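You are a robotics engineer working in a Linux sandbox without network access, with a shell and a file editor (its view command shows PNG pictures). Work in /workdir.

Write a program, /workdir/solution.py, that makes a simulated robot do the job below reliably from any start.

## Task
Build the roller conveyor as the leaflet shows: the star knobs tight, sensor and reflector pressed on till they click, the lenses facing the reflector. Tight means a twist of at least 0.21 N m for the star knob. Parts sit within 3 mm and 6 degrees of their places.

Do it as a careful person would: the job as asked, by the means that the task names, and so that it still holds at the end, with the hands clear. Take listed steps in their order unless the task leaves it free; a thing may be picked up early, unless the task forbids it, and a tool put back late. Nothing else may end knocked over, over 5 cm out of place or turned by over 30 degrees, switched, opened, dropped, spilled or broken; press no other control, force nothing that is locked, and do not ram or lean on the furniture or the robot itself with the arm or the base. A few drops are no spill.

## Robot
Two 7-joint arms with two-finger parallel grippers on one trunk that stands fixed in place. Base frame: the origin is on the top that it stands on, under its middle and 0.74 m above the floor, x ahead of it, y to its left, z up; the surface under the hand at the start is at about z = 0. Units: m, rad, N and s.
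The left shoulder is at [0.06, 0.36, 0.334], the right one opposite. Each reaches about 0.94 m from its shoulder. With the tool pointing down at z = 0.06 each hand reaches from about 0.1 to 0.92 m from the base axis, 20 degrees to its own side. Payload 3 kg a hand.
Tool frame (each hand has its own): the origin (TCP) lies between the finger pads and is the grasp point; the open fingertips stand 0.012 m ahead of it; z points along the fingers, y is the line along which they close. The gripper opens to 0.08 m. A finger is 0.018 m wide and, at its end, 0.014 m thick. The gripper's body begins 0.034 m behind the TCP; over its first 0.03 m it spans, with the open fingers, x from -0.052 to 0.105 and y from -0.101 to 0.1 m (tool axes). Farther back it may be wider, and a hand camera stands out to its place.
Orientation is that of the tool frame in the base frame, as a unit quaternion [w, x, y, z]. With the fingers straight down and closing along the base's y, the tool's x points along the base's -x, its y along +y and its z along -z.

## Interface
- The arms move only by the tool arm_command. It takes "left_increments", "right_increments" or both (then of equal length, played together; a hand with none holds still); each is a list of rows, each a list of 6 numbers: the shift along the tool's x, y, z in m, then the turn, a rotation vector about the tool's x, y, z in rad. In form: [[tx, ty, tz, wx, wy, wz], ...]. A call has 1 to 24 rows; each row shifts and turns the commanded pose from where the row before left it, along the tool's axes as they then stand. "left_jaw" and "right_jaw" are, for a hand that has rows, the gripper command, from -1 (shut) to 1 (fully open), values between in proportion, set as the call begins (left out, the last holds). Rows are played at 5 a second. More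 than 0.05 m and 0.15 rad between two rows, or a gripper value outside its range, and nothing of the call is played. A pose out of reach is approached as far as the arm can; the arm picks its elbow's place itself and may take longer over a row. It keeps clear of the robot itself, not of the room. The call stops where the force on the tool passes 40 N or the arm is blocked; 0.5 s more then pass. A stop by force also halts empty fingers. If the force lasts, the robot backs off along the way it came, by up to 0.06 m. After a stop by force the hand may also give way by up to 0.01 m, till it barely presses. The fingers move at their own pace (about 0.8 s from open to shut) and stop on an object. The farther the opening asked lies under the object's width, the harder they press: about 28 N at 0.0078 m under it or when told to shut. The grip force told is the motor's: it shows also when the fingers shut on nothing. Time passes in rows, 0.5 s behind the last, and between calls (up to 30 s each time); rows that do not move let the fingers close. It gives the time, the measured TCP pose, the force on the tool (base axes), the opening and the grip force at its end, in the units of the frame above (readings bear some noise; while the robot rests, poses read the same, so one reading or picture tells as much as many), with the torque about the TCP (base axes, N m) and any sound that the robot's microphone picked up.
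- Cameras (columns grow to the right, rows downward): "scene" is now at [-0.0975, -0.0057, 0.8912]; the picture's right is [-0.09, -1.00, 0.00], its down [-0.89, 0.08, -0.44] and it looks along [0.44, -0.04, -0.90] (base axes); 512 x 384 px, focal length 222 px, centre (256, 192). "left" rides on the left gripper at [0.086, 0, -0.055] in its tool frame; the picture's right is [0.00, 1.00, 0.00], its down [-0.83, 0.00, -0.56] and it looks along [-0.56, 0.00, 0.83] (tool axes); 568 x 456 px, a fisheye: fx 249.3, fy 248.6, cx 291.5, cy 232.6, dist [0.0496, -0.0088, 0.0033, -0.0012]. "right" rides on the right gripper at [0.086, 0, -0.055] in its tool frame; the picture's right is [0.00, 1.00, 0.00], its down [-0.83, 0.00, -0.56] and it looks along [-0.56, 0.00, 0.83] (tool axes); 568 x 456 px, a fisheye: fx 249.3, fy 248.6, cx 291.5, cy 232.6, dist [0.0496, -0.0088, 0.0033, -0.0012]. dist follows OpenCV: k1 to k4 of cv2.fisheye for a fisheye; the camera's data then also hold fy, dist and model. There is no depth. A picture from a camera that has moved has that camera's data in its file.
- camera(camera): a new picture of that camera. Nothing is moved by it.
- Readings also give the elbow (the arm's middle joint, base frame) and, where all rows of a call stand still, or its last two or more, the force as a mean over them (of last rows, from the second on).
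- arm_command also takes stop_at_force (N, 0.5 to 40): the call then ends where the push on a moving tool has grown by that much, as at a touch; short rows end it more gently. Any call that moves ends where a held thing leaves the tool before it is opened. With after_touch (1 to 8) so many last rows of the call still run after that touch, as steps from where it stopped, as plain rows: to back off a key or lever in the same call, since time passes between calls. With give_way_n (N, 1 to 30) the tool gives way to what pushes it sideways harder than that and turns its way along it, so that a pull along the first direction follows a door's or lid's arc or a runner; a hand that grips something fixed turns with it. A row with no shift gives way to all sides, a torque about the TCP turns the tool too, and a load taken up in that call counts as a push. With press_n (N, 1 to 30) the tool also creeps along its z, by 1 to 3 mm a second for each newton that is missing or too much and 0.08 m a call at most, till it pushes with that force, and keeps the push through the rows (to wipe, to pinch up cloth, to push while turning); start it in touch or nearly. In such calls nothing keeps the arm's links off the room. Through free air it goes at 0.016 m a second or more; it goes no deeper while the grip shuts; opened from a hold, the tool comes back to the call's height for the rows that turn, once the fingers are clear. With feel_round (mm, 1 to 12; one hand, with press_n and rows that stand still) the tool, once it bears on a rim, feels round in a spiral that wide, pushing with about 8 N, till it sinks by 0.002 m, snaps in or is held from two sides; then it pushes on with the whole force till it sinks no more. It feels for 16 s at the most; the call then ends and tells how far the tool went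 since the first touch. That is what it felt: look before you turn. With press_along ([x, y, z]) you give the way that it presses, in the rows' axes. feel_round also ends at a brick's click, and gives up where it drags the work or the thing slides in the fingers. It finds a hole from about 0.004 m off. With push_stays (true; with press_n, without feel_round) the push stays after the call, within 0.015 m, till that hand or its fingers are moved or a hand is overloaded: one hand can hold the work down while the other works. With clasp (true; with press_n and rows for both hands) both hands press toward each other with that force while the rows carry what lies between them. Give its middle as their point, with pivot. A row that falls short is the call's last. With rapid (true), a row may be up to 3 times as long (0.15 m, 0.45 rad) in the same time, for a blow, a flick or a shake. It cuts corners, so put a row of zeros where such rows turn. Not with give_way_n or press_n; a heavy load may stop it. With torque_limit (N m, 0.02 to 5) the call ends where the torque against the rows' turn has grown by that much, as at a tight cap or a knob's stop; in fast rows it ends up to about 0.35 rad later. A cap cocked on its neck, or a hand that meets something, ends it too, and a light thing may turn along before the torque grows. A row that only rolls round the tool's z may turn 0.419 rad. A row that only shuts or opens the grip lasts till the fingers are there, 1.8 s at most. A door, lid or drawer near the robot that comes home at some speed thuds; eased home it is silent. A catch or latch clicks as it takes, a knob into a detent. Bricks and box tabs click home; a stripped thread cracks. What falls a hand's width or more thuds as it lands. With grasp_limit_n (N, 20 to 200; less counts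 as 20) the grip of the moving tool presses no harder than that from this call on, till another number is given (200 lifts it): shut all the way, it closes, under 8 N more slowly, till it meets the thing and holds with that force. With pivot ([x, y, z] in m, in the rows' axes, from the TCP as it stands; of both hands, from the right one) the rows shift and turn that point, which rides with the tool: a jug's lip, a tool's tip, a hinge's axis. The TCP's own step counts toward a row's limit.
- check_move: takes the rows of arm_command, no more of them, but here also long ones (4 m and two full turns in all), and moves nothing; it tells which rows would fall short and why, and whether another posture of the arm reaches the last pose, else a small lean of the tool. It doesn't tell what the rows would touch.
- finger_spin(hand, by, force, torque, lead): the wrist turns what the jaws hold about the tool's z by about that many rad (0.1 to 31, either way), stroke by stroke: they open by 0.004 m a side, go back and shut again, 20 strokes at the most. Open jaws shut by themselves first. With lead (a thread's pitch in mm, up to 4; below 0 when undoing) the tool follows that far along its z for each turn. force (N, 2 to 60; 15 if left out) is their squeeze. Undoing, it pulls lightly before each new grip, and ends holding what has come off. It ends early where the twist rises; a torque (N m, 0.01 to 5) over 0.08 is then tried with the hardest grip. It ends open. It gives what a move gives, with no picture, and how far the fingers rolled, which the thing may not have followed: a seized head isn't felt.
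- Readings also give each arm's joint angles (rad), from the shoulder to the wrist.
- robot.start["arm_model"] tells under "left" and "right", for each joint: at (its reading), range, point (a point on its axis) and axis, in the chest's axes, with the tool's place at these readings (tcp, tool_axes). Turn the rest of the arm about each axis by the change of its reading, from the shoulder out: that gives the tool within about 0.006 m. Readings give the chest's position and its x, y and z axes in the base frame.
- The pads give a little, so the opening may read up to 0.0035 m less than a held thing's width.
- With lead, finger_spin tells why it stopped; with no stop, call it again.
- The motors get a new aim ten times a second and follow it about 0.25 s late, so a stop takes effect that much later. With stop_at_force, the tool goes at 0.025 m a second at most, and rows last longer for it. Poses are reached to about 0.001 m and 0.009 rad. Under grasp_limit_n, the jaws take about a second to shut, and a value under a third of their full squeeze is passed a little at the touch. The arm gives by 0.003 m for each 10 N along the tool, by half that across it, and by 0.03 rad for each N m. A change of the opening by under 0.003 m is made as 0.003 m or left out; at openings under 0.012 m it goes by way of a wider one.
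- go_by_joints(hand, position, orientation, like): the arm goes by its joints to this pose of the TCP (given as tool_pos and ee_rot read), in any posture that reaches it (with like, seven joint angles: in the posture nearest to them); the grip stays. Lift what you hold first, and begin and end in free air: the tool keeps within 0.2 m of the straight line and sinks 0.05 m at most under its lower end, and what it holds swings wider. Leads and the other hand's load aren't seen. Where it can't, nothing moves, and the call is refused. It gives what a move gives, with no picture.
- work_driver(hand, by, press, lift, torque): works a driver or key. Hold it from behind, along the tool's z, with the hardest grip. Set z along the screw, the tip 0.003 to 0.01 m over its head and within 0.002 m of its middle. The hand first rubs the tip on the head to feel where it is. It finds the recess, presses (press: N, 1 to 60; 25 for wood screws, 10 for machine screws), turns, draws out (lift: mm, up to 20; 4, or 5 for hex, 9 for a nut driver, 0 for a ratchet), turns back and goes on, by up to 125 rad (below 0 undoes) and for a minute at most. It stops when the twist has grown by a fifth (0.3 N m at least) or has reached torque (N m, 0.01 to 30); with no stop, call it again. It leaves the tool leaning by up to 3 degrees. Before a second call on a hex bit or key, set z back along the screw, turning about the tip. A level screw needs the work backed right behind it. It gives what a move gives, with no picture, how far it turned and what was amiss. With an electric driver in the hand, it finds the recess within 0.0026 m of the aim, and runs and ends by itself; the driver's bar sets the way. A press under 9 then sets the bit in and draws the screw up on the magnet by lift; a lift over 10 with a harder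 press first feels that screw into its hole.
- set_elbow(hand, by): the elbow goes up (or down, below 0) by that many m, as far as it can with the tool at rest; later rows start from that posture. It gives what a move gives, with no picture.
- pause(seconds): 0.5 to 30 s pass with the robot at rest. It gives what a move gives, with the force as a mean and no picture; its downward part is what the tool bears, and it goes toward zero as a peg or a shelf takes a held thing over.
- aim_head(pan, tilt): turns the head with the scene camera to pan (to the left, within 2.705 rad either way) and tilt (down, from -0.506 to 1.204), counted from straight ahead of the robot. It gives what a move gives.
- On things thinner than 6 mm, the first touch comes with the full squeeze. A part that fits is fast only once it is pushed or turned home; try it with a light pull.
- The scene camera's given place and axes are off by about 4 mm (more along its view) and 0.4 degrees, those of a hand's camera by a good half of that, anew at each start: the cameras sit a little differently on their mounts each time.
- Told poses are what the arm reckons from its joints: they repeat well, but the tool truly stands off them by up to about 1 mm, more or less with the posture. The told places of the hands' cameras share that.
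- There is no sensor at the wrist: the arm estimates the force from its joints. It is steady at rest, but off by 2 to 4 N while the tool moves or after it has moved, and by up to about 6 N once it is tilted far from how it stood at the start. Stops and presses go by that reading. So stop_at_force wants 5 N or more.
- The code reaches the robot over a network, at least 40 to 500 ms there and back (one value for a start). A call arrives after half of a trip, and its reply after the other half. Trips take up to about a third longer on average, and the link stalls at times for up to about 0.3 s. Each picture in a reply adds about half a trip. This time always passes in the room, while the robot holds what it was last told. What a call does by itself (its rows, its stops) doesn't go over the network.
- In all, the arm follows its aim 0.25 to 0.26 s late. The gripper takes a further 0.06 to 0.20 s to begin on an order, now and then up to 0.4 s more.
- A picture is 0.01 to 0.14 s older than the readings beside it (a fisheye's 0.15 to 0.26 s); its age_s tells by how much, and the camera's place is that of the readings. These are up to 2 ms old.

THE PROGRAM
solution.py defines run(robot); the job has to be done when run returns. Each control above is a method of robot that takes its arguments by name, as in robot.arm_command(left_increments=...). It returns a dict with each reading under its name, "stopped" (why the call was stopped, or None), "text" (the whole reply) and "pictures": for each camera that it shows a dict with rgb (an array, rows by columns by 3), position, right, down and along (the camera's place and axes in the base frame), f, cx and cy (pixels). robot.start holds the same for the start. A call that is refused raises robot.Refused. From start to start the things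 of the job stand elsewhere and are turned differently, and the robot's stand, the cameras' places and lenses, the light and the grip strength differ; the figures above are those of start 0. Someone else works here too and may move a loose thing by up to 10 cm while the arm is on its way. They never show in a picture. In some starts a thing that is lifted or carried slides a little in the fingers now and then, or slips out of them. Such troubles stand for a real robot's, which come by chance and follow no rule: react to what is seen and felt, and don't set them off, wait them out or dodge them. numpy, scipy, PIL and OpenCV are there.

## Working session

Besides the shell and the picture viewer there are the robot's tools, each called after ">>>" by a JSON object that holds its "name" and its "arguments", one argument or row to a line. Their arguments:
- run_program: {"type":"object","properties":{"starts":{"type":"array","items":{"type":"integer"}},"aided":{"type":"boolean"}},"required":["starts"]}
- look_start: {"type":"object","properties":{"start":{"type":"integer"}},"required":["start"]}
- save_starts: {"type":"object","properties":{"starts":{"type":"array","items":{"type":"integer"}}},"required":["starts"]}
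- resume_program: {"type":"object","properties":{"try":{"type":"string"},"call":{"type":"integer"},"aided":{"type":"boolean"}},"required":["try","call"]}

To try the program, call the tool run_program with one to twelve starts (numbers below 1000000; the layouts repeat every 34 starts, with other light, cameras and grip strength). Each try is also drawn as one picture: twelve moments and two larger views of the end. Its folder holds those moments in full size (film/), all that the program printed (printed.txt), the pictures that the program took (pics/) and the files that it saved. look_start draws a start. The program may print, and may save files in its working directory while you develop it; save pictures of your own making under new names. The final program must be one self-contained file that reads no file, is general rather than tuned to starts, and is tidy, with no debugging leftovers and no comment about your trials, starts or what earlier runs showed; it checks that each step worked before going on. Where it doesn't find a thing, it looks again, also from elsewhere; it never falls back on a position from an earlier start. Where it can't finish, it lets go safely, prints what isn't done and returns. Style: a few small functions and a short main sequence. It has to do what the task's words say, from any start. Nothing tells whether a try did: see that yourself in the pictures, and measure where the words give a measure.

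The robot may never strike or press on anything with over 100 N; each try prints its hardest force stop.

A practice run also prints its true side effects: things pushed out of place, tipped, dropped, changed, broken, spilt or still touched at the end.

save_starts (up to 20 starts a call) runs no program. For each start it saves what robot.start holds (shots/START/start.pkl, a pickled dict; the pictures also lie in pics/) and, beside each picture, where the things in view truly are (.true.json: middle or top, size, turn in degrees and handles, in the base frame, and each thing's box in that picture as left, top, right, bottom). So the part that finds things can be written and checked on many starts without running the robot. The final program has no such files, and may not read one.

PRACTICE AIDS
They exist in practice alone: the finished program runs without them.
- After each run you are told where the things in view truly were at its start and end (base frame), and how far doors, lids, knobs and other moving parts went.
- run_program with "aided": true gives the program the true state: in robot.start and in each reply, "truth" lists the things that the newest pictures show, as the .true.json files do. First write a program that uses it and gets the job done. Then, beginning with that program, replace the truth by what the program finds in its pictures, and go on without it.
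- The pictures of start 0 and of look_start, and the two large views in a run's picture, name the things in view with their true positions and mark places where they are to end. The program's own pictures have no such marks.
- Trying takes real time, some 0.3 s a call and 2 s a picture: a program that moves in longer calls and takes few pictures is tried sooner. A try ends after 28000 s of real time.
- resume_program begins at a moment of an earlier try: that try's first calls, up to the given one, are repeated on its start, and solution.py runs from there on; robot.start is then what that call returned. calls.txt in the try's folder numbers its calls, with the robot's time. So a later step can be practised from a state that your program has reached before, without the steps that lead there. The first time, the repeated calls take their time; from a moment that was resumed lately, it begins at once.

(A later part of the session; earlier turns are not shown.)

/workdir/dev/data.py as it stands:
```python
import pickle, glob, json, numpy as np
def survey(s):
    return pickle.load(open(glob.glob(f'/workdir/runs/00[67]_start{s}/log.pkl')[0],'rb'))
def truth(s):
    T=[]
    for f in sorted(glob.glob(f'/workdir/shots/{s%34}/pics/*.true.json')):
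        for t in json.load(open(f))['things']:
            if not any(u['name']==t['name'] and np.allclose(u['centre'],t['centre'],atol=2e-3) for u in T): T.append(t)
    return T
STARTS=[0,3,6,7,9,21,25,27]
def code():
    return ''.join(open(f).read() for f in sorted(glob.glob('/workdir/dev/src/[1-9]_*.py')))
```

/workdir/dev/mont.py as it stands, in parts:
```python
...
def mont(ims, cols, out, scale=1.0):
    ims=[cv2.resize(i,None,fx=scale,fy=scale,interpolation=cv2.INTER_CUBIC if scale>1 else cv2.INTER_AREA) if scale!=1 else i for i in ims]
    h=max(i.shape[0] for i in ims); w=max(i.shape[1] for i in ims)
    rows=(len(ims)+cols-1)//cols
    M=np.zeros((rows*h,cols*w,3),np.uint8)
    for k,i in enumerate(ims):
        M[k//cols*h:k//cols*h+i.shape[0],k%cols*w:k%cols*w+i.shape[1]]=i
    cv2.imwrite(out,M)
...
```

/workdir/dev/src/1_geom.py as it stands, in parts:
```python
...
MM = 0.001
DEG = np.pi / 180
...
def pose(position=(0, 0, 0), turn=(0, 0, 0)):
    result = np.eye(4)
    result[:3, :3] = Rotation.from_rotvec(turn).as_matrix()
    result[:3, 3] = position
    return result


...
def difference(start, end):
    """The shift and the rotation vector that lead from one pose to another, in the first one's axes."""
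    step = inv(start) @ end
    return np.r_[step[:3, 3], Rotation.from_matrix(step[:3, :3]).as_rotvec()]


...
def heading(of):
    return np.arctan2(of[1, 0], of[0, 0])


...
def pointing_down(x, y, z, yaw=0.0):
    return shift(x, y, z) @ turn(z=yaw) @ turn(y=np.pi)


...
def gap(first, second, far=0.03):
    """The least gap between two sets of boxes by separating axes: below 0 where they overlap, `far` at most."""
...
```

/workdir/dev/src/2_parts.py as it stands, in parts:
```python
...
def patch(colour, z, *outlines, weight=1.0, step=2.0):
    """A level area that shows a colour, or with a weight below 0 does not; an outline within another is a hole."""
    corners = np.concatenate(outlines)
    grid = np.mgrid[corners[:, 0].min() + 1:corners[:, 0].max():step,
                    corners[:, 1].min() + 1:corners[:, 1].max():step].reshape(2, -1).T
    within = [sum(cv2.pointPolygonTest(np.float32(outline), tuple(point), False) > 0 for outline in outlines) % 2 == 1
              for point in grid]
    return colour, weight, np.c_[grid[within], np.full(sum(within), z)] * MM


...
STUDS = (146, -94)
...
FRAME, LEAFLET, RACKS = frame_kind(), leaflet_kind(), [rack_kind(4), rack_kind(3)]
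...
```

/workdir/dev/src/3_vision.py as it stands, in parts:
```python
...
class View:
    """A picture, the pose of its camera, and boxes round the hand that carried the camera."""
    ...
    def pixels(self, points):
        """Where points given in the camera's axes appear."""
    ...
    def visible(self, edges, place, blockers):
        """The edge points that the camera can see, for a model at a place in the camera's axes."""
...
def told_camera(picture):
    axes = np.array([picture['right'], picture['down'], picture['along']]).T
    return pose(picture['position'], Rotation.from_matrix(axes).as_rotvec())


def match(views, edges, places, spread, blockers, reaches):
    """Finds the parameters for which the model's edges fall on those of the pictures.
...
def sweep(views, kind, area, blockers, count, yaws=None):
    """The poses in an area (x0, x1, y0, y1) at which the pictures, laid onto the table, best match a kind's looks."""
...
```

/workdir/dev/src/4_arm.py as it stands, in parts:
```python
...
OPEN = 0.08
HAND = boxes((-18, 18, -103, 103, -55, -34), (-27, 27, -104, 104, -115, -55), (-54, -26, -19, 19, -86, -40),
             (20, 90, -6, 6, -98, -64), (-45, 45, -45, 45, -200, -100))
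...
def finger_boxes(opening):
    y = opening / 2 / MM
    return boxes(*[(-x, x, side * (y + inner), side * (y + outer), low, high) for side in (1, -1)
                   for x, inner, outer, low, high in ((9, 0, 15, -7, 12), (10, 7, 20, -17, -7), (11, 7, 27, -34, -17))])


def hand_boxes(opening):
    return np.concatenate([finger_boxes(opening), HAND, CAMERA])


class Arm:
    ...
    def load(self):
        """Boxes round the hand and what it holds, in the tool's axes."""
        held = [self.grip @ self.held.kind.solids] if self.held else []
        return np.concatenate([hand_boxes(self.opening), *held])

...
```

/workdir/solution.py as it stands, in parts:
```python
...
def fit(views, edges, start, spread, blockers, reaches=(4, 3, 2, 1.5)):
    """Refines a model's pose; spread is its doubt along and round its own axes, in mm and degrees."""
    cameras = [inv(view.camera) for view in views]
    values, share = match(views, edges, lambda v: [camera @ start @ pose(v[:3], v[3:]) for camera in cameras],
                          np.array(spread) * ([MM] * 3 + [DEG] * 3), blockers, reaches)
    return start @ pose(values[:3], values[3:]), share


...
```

```bash
cd /workdir && sed -i 's/corners = np.concatenate(outlines)$/corners = np.concatenate(outlines, dtype=float)/' dev/src/2_parts.py && python3 /tmp/a.py 2>&1 | head -100
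```

```text
0 frame [ 0.404 -0.056] 1.4 [ 0.405 -0.058  0.06 ] -0.04 0.58 1.0
  leaflet [ 0.532 -0.062] -2 1.22 [ 0.532 -0.064  0.002] [ 0.651 -0.388 -0.223] 0.42
   rack 0.82@0.47,0.29 0.45@0.49,-0.38 (3.3s)
   rack 0.84@0.47,0.29 0.72@0.48,-0.38 (2.8s)
   drive roller 0.93/4 0.24@0.31,0.19 (1.0s)
   steel roller 0.92/2 0.91/4 0.89/4 0.87/4 0.86/2 0.85/4 0.85@0.53,-0.40 0.72@0.53,-0.22 (1.0s)
   side guide 0.98/1 0.97/1 0.24@0.20,0.01 (2.2s)
   end stop 0.72/1 0.09@0.55,0.07 (0.8s)
   light sensor 0.94/2 0.56@0.45,0.55 (0.3s)
   reflector 0.91/3 0.81@0.08,-0.28 0.68@0.08,0.44 (0.4s)
   star knob 0.79/3 0.77/2 0.65/2 0.54/3 0.46@0.47,0.24 0.45@0.43,0.32 (0.3s)
3 frame [0.41  0.046] 1.35 [0.408 0.043 0.06 ] 0.17 0.42 0.8
  leaflet [0.548 0.03 ] -12 1.27 [0.556 0.024 0.003] [ -1.057  -1.917 -10.592] 0.53
   rack 0.74@0.54,0.39 0.44@0.40,-0.23 (3.3s)
   rack 0.76@0.40,-0.23 0.76@0.54,0.38 (2.7s)
   drive roller 0.84/1 0.51@0.61,-0.19 (0.9s)
   steel roller 0.90/3 0.90/3 0.86/0 0.85/1 0.81/4 0.80/3 0.76@0.53,-0.12 0.72@0.53,-0.07 (0.9s)
   side guide 0.88/4 0.87/7 0.22@0.24,0.04 (1.9s)
   end stop 0.68/10 0.13@0.57,-0.03 (0.9s)
   light sensor 0.84/7 0.71@0.12,-0.54 (0.3s)
   reflector 0.81/3 0.77@0.09,-0.28 0.66@0.14,-0.55 (0.4s)
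   star knob 0.53/1 0.47/5 0.41@0.54,0.44 0.35@0.50,0.36 0.34@0.31,0.22 0.33/5 (0.3s)
6 frame [0.406 0.146] 1.37 [0.406 0.143 0.058] -0.05 0.46 1.0
  leaflet [0.558 0.184] -2 1.6 [0.572 0.186 0.002] [-0.108 -0.756 -2.912] 0.59
   rack 0.75@0.43,0.43 0.49@0.45,-0.16 (3.2s)
   rack 0.77@0.44,0.43 0.77@0.44,-0.16 (2.8s)
   drive roller 0.95/4 0.27@0.26,-0.09 (0.9s)
   steel roller 0.90/2 0.87/4 0.84/3 0.83/1 0.78/1 0.76/3 0.74@0.32,0.03 0.70@0.56,0.04 (1.0s)
   side guide 0.97/1 0.95/1 0.08@0.34,0.10 (2.0s)
   end stop 0.72/2 0.11@0.59,0.14 (0.9s)
   light sensor 0.84/1 0.70@0.11,-0.46 (0.3s)
   reflector 0.90/2 0.76@0.08,-0.28 0.66@0.35,0.00 (0.3s)
   star knob 0.64/2 0.55/2 0.53/1 0.53/0 0.46@0.41,0.48 0.43@0.41,0.39 (0.3s)
7 frame [0.404 0.046] 1.38 [0.406 0.044 0.058] -0.14 0.35 0.9
  leaflet [0.566 0.05 ] -4 1.3 [0.577 0.046 0.002] [ 0.026 -0.79  -0.281] 0.73
   rack 0.77@0.43,0.37 0.47@0.49,-0.24 (3.0s)
   rack 0.78@0.44,0.37 0.73@0.47,-0.23 (2.4s)
   drive roller 0.92/3 0.29@0.34,0.18 (1.0s)
   steel roller 0.87/2 0.86/4 0.86/1 0.86/5 0.85/2 0.84/4 0.73@0.32,-0.08 0.73@0.32,0.14 (0.9s)
   side guide 0.97/1 0.93/2 0.10@0.14,-0.09 (2.5s)
   end stop 0.90/1 0.12@0.59,0.00 (0.9s)
   light sensor 0.94/3 0.71@0.11,-0.54 (0.4s)
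   reflector 0.93/1 0.73@0.08,0.44 0.72@0.08,-0.28 (0.3s)
   star knob 0.63/3 0.61/1 0.56/1 0.47/2 0.46@0.40,0.41 0.39@0.42,0.32 (0.2s)
9 frame [ 0.404 -0.056] 1.33 [ 0.406 -0.058  0.058] -0.23 0.46 0.9
  leaflet [ 0.528 -0.182] 10 1.23 [ 0.537 -0.187  0.003] [-0.708 -0.657 11.79 ] 0.58
   rack 0.75@0.44,0.30 0.42@0.40,-0.33 (3.2s)
   rack 0.76@0.45,0.30 0.71@0.39,-0.33 (2.8s)
   drive roller 0.94/3 0.56@0.61,-0.00 (1.0s)
   steel roller 0.92/2 0.92/3 0.90/4 0.89/4 0.88/2 0.83/4 0.77@0.60,0.04 0.73@0.56,-0.33 (1.0s)
   side guide 0.96/3 0.90/4 0.21@0.25,-0.04 (2.0s)
   end stop 0.71/2 0.13@0.22,-0.28 (0.8s)
   light sensor 0.89/1 0.56@0.45,0.54 (0.4s)
   reflector 0.84/4 0.82@0.08,-0.28 0.64@0.60,-0.38 (0.4s)
   star knob 0.70/3 0.65/3 0.64/1 0.48@0.41,0.34 0.46@0.43,0.25 0.43/1 (0.3s)
21 frame [0.408 0.042] 1.38 [0.409 0.041 0.058] 0.09 0.39 1.0
  leaflet [ 0.532 -0.04 ] -8 1.42 [ 0.538 -0.039  0.001] [-0.051 -0.284 -8.474] 0.47
   rack 0.73@0.44,0.39 0.42@0.41,-0.32 (3.6s)
   rack 0.75@0.44,0.40 0.70@0.42,-0.32 (2.7s)
   drive roller 0.90/5 0.43@0.55,0.18 (0.9s)
   steel roller 0.91/4 0.89/3 0.88/4 0.87/5 0.84/4 0.84/4 0.73@0.52,-0.19 0.71@0.57,0.10 (0.9s)
   side guide 0.91/5 0.87/6 0.21@0.23,0.09 (2.1s)
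   end stop 0.75/3 0.09@0.56,-0.08 (0.9s)
   light sensor 0.80/4 0.71@0.11,-0.55 (0.4s)
   reflector 0.80@0.08,-0.28 0.79/4 0.69@0.54,-0.08 (0.4s)
   star knob 0.47@0.45,0.45 0.44@0.40,0.37 0.42/1 0.39/4 0.38@0.42,0.41 0.35/9 (0.3s)
25 frame [0.404 0.046] 1.41 [0.406 0.043 0.058] -0.13 0.44 0.9
  leaflet [0.552 0.068] -4 1.3 [0.561 0.066 0.   ] [-0.875 -0.387 -5.732] 0.29
   rack 0.77@0.46,0.40 0.42@0.46,-0.31 (3.4s)
   rack 0.76@0.46,0.40 0.72@0.46,-0.31 (2.7s)
   drive roller 0.96/5 0.25@0.28,-0.21 (0.9s)
   steel roller 0.92/4 0.90/3 0.89/2 0.88/4 0.88/5 0.87/5 0.77@0.56,-0.07 0.73@0.56,-0.03 (1.0s)
   side guide 0.97/1 0.96/1 0.27@0.22,0.02 (2.4s)
   end stop 0.78/1 0.33@0.19,-0.19 (0.8s)
   light sensor 0.93/1 0.71@0.10,-0.55 (0.3s)
   reflector 0.90/3 0.75@0.08,-0.28 0.68@0.62,-0.16 (0.4s)
   star knob 0.59/1 0.47/1 0.46@0.42,0.44 0.43@0.45,0.35 0.42/3 0.38@0.44,0.40 (0.3s)
27 frame [ 0.404 -0.058] 1.41 [ 0.405 -0.059  0.06 ] -0.33 0.44 1.0
  leaflet [ 0.544 -0.076] -6 1.48 [ 0.552 -0.077  0.005] [-0.424 -1.683 -6.127] 0.72
   rack 0.75@0.53,0.29 0.43@0.48,-0.41 (3.5s)
   rack 0.74@0.54,0.29 0.71@0.46,-0.41 (2.9s)
   drive roller 0.94/7 0.28@0.37,0.20 (0.9s)
   steel roller 0.94/7 0.90/4 0.90/5 0.89/6 0.89/1 0.88/6 0.81@0.53,-0.22 0.72@0.32,-0.17 (1.0s)
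   side guide 0.98/4 0.98/4 0.26@0.24,-0.01 (2.1s)
   end stop 0.79/2 0.09@0.57,-0.12 (0.9s)
   light sensor 0.90@0.18,-0.39 0.56@0.45,0.54 (0.4s)
   reflector 0.92/5 0.67@0.32,0.08 0.64@0.53,-0.18 (0.4s)
   star knob 0.77/4 0.76/6 0.73/4 0.63/4 0.47@0.52,0.34 0.42@0.51,0.25 (0.3s)
```

```bash
cd /workdir && cat >> dev/data.py <<'E'
def overlay(view, items, scale=2, crop=None):
    import cv2
    im=cv2.resize(np.ascontiguousarray(view.lens['rgb'][:,:,::-1]),None,fx=scale,fy=scale,interpolation=cv2.INTER_CUBIC)
    im=(255*(im/255.)**0.7).astype(np.uint8)
    for edges,world,blockers in items:
        pl=np.linalg.inv(view.camera)@world
        e=view.visible(edges,pl,blockers)
        for p in view.pixels(e[:,0]@pl[:3,:3].T+pl[:3,3]):
            q=((p+0.5)*scale-0.5).round().astype(int); im[q[1],q[0]]=(255,0,255)
            if scale>2: im[q[1]:q[1]+2,q[0]:q[0]+2]=(255,0,255)
    if crop is not None:
        c=view.pixels((np.linalg.inv(view.camera)@np.r_[crop[0],1])[:3]); r=crop[1]*scale
        im=cv2.getRectSubPix(im,(2*r,2*r),tuple(float(x) for x in np.round((c+0.5)*scale)+0.5))
    return im
E
cat > /tmp/a.py <<'E'
import sys,time; sys.path.insert(0,'dev')
from data import *; exec(code()); from mont import mont
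np.set_printoptions(precision=2,suppress=True,linewidth=200)
NONE=np.zeros((0,4,4))
out={}
for s in STARTS:
    L=survey(s); T=truth(s)
    V=[View(e['pic'],told_camera(e['pic']),e['tool']@np.concatenate([finger_boxes(OPEN),HAND])) for e in L[1:]]
    c=sweep([V[4],V[9]],FRAME,(.3,.5,-.15,.25),NONE,1,np.arange(-8,9,2)*DEG)
    out[s]=[]
    for k in (0,5):
        W=V[k:k+5]; F0=c[0][0]
        cams=[inv(v.camera) for v in W]
        sp=np.array([4,4,.3,.1,.1,1,2.5,2.5,2.5,.3,.3,.3])*([MM]*3+[DEG]*3+[MM]*3+[DEG]*3)
        t0=time.time()
        val,sh=match(W,FRAME.edges,lambda v:[inv(pose(v[6:9],v[9:]))@cm@F0@pose(v[:3],v[3:6]) for cm in cams],sp,lambda p:p@FRAME.solids,(6,4,3,2,1.5,1.5))
        F=F0@pose(val[:3],val[3:6])
        for v in W: v.camera=v.camera@pose(val[6:9],val[9:])
        out[s].append((F,pose(val[6:9],val[9:])))
        print(s,k,F[:3,3]*1000,difference(np.eye(4),F)[3:]/DEG,'mount',val[6:9]*1000,val[9:]/DEG,round(sh,2),round(time.time()-t0,1))
        if s in (0,21):
          for v in W:
            G,sh=fit([v],FRAME.edges,F,(2,2,2,.3,.3,.3),lambda p:p@FRAME.solids,(2,1.5,1.5))
            d=difference(F,G); print('      ',d[:3]*1000,d[3:]/DEG,round(sh,2))
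    if s==21: mont([overlay(v,[(FRAME.edges,F,F@FRAME.solids)]) for v in (V[7],V[9])],2,'v/a.png')
pickle.dump(out,open('dev/cal.pkl','wb'))
E
python3 /tmp/a.py 2>&1 | head -100
```

```text
0 0 [407.45 -56.77  59.76] [-0.02  0.05  0.12] mount [1.96 1.95 2.95] [ 0.24  0.03 -0.06] 0.75 0.2
       [ 0.1  -0.39 -0.2 ] [-0.02 -0.02  0.07] 0.79
       [-0.08  0.17  0.17] [-0.   -0.05 -0.03] 0.74
       [-0.02 -0.11  0.09] [-0.01  0.05 -0.01] 0.8
       [-0.02  0.05  0.02] [-0.1   0.06 -0.03] 0.75
       [ 0.08  0.03 -0.18] [0.06 0.07 0.04] 0.71
0 5 [405.88 -57.21  60.12] [-0.06 -0.04 -0.09] mount [0.22 0.46 0.41] [-0.07  0.05  0.07] 0.79 0.2
       [ 0.01 -0.18 -0.1 ] [ 0.03 -0.01  0.02] 0.81
       [0.02 0.13 0.01] [-0.01  0.05 -0.01] 0.83
       [-0.03  0.08  0.15] [0.01 0.05 0.07] 0.82
       [-0.01  0.04  0.08] [-0.   -0.07 -0.01] 0.79
       [-0.04 -0.19 -0.07] [ 0.03 -0.03 -0.05] 0.77
3 0 [407.46  43.29  60.13] [0.11 0.01 0.06] mount [-0.13 -0.58 -0.37] [-0.11  0.1   0.15] 0.73 0.2
3 5 [408.45  43.03  60.82] [0.04 0.01 0.03] mount [ 0.13 -2.6  -3.5 ] [0.09 0.02 0.07] 0.75 0.2
6 0 [406.63 142.96  60.17] [ 0.05  0.08 -0.01] mount [ 0.07  0.33 -1.86] [-0.33  0.08 -0.21] 0.76 0.2
6 5 [407.95 141.94  59.56] [-0.01  0.02 -0.09] mount [-0.27 -1.73  5.04] [-0.24  0.1   0.26] 0.75 0.1
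7 0 [407.99  43.18  60.18] [-0.   -0.11  0.05] mount [-0.02  0.66  1.54] [-0.04  0.23 -0.23] 0.76 0.2
7 5 [407.85  44.47  60.19] [ 0.04 -0.05  0.02] mount [ 0.44  1.82 -2.17] [-0.45  0.05  0.02] 0.75 0.2
9 0 [406.69 -57.17  59.55] [-0.03 -0.04 -0.09] mount [ 0.75  1.13 -2.52] [ 0.02  0.1  -0.21] 0.75 0.1
9 5 [407.34 -55.82  60.32] [-0.03  0.01  0.  ] mount [3.28 0.76 1.25] [ 0.04  0.16 -0.11] 0.75 0.1
21 0 [407.17  42.28  59.2 ] [-0.   -0.05 -0.06] mount [ 3.5  -0.29 -3.31] [ 0.11 -0.14  0.19] 0.78 0.2
       [ 0.04  0.16 -0.18] [ 0.08 -0.02  0.09] 0.82
       [-0.01  0.05  0.06] [ 0.01  0.03 -0.02] 0.75
       [-0.12 -0.11  0.16] [-0.01  0.01 -0.04] 0.81
       [ 0.04  0.19 -0.15] [-0.12 -0.03 -0.1 ] 0.77
       [ 0.1  -0.09 -0.02] [ 0.03 -0.04  0.09] 0.78
21 5 [407.43  41.55  60.5 ] [-0.07 -0.02 -0.04] mount [2.18 1.41 2.18] [ 0.03  0.11 -0.21] 0.78 0.2
       [ 0.03  0.19 -0.07] [0.05 0.03 0.03] 0.82
       [ 0.    0.11 -0.16] [-0.02 -0.07 -0.04] 0.78
       [ 0.12 -0.26 -0.16] [ 0.04 -0.02  0.04] 0.79
       [-0.01  0.15  0.14] [-0.03  0.01 -0.02] 0.76
       [-0.09  0.1   0.15] [-0.01 -0.07  0.02] 0.79
25 0 [406.21  43.38  60.18] [0.05 0.12 0.1 ] mount [-0.3   0.52 -2.13] [-0.24  0.23 -0.22] 0.75 0.1
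25 5 [408.23  43.06  61.05] [ 0.09 -0.22 -0.06] mount [-1.78  0.66  2.6 ] [-0.19  0.36  0.15] 0.73 0.1
27 0 [407.02 -58.49  61.08] [-0.04 -0.01 -0.11] mount [-0.67  0.11 -0.78] [-0.21  0.43  0.06] 0.78 0.1
27 5 [405.54 -56.99  60.43] [-0.06 -0.01  0.03] mount [0.46 1.49 2.22] [ 0.04  0.31 -0.03] 0.76 0.2
```

View /workdir/v/a.png

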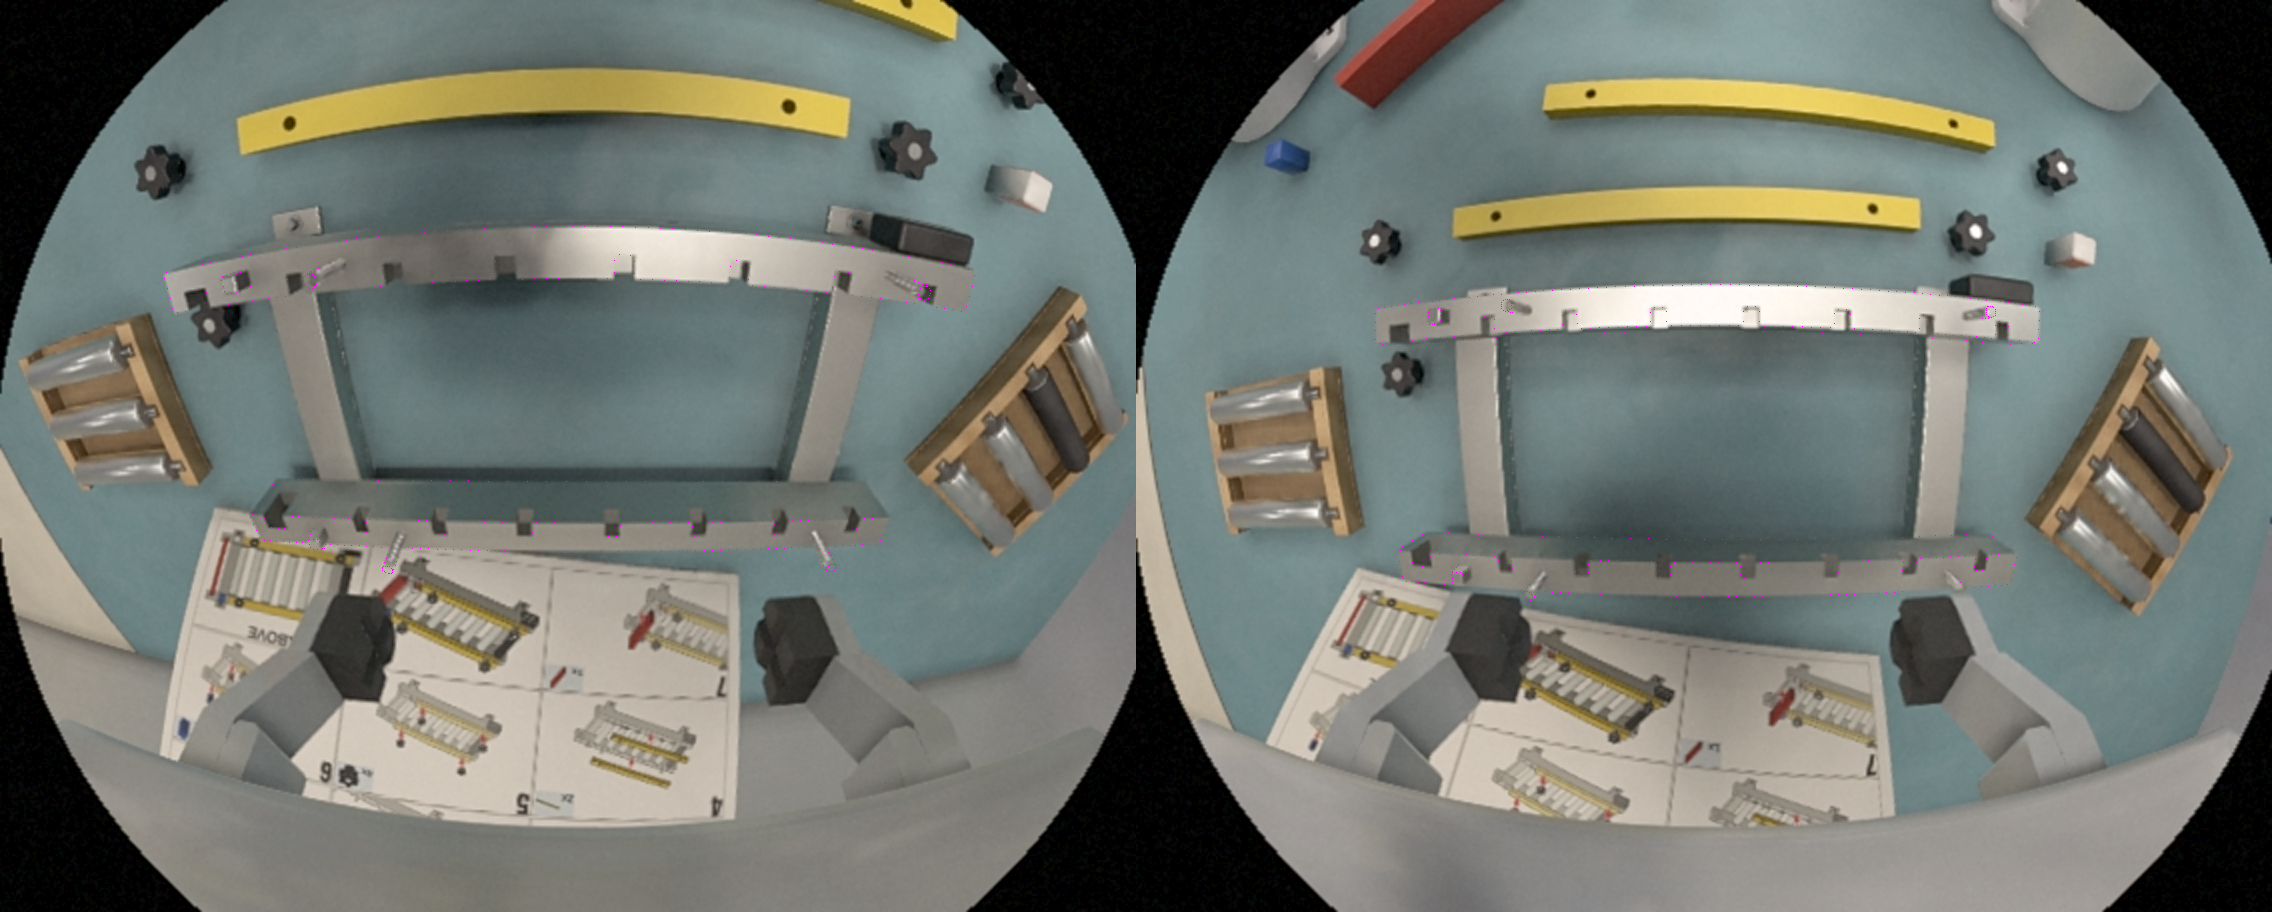

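```bash
cd /workdir
cat > /tmp/a.py <<'E'
import sys,time; sys.path.insert(0,'dev')
from data import *; exec(code()); from mont import mont
np.set_printoptions(precision=3,suppress=True,linewidth=200)
NONE=np.zeros((0,4,4))
out={}
for s in range(34):
    st=pickle.load(open(f'shots/{s}/start.pkl','rb'))
    p=st['pictures']['scene']; v=View(p,told_camera(p))
    c=sweep([v],FRAME,(.3,.5,-.15,.25),NONE,1,[0.])
    F,sh=fit([v],FRAME.edges,c[0][0],(6,6,.3,.1,.1,.2),lambda p:p@FRAME.solids,(3,2,1.5))
    c=sweep([v],LEAFLET,(.48,.65,-.25,.35),F@FRAME.solids,1,np.arange(-20,21,2)*DEG)
    Lf,s2=fit([v],LEAFLET.edges,c[0][0],(10,10,.3,.1,.1,4),lambda p:F@FRAME.solids,(4,3,2,1.5))
    R=inv(F)@Lf; out[s]=(F,R)
    B=R@LEAFLET.solids
    g=[gap(pointing_down(.076,.026+o,.016+.002,np.pi/2*(-1 if o>0 else 1))@hand_boxes(.03),B,.2)*1000 for o in(-.06,-.03,.03,.06)]
    k=[[gap(pointing_down(.076,y*MM,.036,a*DEG)@hand_boxes(.04),B,.2)*1000 for a in(-90,-45,0,45,90)] for y in STUDS]
    print(s,F[:2,3],round(sh,2),R[:2,3],round(heading(R)/DEG),round(s2,2),'guide',np.round(g),'knob',np.round(k[0]),np.round(k[1]))
pickle.dump(out,open('dev/leaf.pkl','wb'))
E
python3 /tmp/a.py 2>&1 | head -100
```

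```text
0 [ 0.412 -0.056] 0.77 [ 0.124 -0.008] 1 0.84 guide [9. 8. 8. 8.] knob [16. 31. 62. 32. 16.] [18. 33. 64. 34. 18.]
1 [0.414 0.044] 0.8 [ 0.126 -0.095] 1 0.78 guide [9. 8. 7. 7.] knob [16. 63. 61. 31. 16.] [18. 33. 64. 35. 18.]
2 [0.413 0.047] 0.8 [0.172 0.023] 1 0.75 guide [51. 50. 49. 48.] knob [ 56.  70. 101.  73.  56.] [ 61.  75. 106.  78.  61.]
3 [0.405 0.05 ] 0.79 [ 0.147 -0.025] -9 0.7 guide [25. 29. 37. 41.] knob [ 58.  83. 102.  67.  58.] [26. 51. 71. 35. 26.]
4 [0.411 0.049] 0.8 [ 0.168 -0.005] 1 0.69 guide [47. 46. 45. 45.] knob [53. 67. 98. 69. 53.] [ 57.  71. 102.  73.  57.]
5 [ 0.408 -0.058] 0.81 [ 0.179 -0.043] 1 0.67 guide [56. 56. 55. 55.] knob [ 63.  83. 109.  79.  63.] [ 66.  80. 111.  82.  66.]
6 [0.407 0.148] 0.74 [0.169 0.045] -2 0.71 guide [44. 45. 47. 48.] knob [ 59.  77. 104.  73.  59.] [51. 69. 96. 64. 51.]
7 [0.414 0.04 ] 0.79 [0.178 0.002] 1 0.69 guide [55. 55. 54. 54.] knob [ 62.  76. 107.  78.  62.] [ 65.  79. 110.  81.  65.]
8 [0.416 0.048] 0.83 [ 0.164 -0.004] 4 0.42 guide [44. 42. 39. 37.] knob [43. 56. 88. 62. 43.] [ 57.  69. 102.  76.  57.]
9 [ 0.413 -0.049] 0.77 [ 0.128 -0.12 ] 9 0.63 guide [ -1.  -5. -13. -16.] knob [17. 45. 38. 10. 17.] [16. 25. 61. 41. 16.]
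10 [0.417 0.05 ] 0.69 [0.109 0.027] -3 0.78 guide [-8. -7. -4. -2.] knob [ 9. 28. 55. 23.  9.] [-2. 17. 43. 11. -2.]
11 [0.41  0.144] 0.8 [ 0.152 -0.042] 2 0.81 guide [32. 31. 29. 28.] knob [36. 60. 81. 53. 36.] [43. 57. 88. 61. 43.]
12 [ 0.416 -0.046] 0.78 [0.158 0.06 ] -1 0.67 guide [37. 37. 38. 38.] knob [48. 65. 94. 63. 48.] [45. 61. 90. 59. 45.]
13 [0.407 0.047] 0.86 [0.115 0.015] 1 0.6 guide [ 1.  1. -0. -1.] knob [ 8. 22. 53. 24.  8.] [11. 25. 56. 27. 11.]
14 [0.422 0.045] 0.77 [0.163 0.002] 1 0.59 guide [43. 42. 41. 41.] knob [49. 63. 94. 65. 49.] [53. 67. 98. 69. 53.]
15 [0.417 0.042] 0.81 [ 0.122 -0.038] 11 0.48 guide [  4.  -1. -10. -15.] knob [-16.   9.  29.  12. -16.] [23. 31. 68. 50. 23.]
16 [0.403 0.052] 0.79 [0.096 0.014] -7 0.54 guide [-22. -19. -13. -10.] knob [ 5. 27. 50. 15.  5.] [-19.   4.  26.  -8. -19.]
17 [ 0.404 -0.062] 0.84 [ 0.141 -0.024] 2 0.89 guide [23. 22. 20. 20.] knob [27. 42. 72. 44. 27.] [34. 47. 79. 51. 34.]
18 [0.412 0.041] 0.82 [ 0.162 -0.024] 3 0.72 guide [41. 39. 36. 35.] knob [40. 53. 86. 60. 40.] [53. 66. 98. 72. 53.]
19 [0.408 0.047] 0.8 [0.177 0.005] 0 0.85 guide [54. 54. 54. 54.] knob [ 64.  79. 109.  79.  64.] [ 62.  78. 108.  77.  62.]
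20 [0.417 0.042] 0.86 [0.11  0.001] -3 0.59 guide [-6. -4. -2. -0.] knob [12. 31. 57. 25. 12.] [ 0. 19. 46. 13.  0.]
21 [0.411 0.04 ] 0.83 [ 0.14  -0.078] -8 0.83 guide [26. 29. 37. 41.] knob [ 57. 100. 102.  67.  57.] [27. 52. 72. 37. 27.]
22 [0.409 0.046] 0.82 [0.161 0.001] -1 0.77 guide [39. 40. 41. 41.] knob [52. 68. 97. 66. 52.] [47. 64. 92. 61. 47.]
23 [0.413 0.048] 0.76 [ 0.158 -0.024] 0 0.53 guide [39. 39. 39. 39.] knob [48. 63. 93. 63. 48.] [47. 63. 93. 62. 47.]
24 [0.405 0.05 ] 0.81 [0.164 0.001] -5 0.83 guide [39. 41. 45. 47.] knob [ 60.  81. 106.  73.  60.] [44. 64. 89. 56. 44.]
25 [0.407 0.047] 0.75 [ 0.162 -0.011] 1 0.89 guide [42. 41. 40. 39.] knob [47. 61. 92. 64. 47.] [52. 66. 97. 68. 52.]
26 [0.413 0.047] 0.8 [0.145 0.015] -3 0.76 guide [24. 25. 28. 29.] knob [41. 59. 86. 54. 41.] [30. 48. 75. 43. 30.]
27 [ 0.412 -0.052] 0.81 [ 0.152 -0.018] -6 0.77 guide [30. 32. 38. 40.] knob [ 54.  76. 100.  66.  54.] [33. 55. 79. 45. 33.]
28 [0.41  0.041] 0.8 [0.171 0.006] -1 0.67 guide [49. 49. 50. 50.] knob [ 59.  75. 105.  74.  59.] [ 57.  73. 103.  72.  57.]
29 [0.412 0.036] 0.84 [ 0.153 -0.008] 6 0.74 guide [34. 31. 26. 24.] knob [28. 39. 73. 49. 28.] [48. 59. 93. 70. 48.]
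30 [0.404 0.041] 0.75 [0.171 0.093] -1 0.87 guide [47. 47. 48. 48.] knob [ 58.  73. 103.  72.  58.] [ 56.  71. 101.  75.  56.]
31 [0.405 0.038] 0.83 [0.168 0.004] 2 0.73 guide [47. 46. 45. 44.] knob [51. 65. 97. 68. 51.] [ 58.  72. 103.  75.  58.]
32 [ 0.418 -0.052] 0.76 [ 0.172 -0.038] -2 0.8 guide [49. 50. 52. 53.] knob [ 64.  84. 109.  78.  64.] [ 56.  74. 102.  70.  56.]
33 [0.409 0.046] 0.81 [0.147 0.012] -3 0.74 guide [25. 27. 29. 30.] knob [42. 60. 87. 55. 42.] [32. 50. 77. 46. 32.]
```

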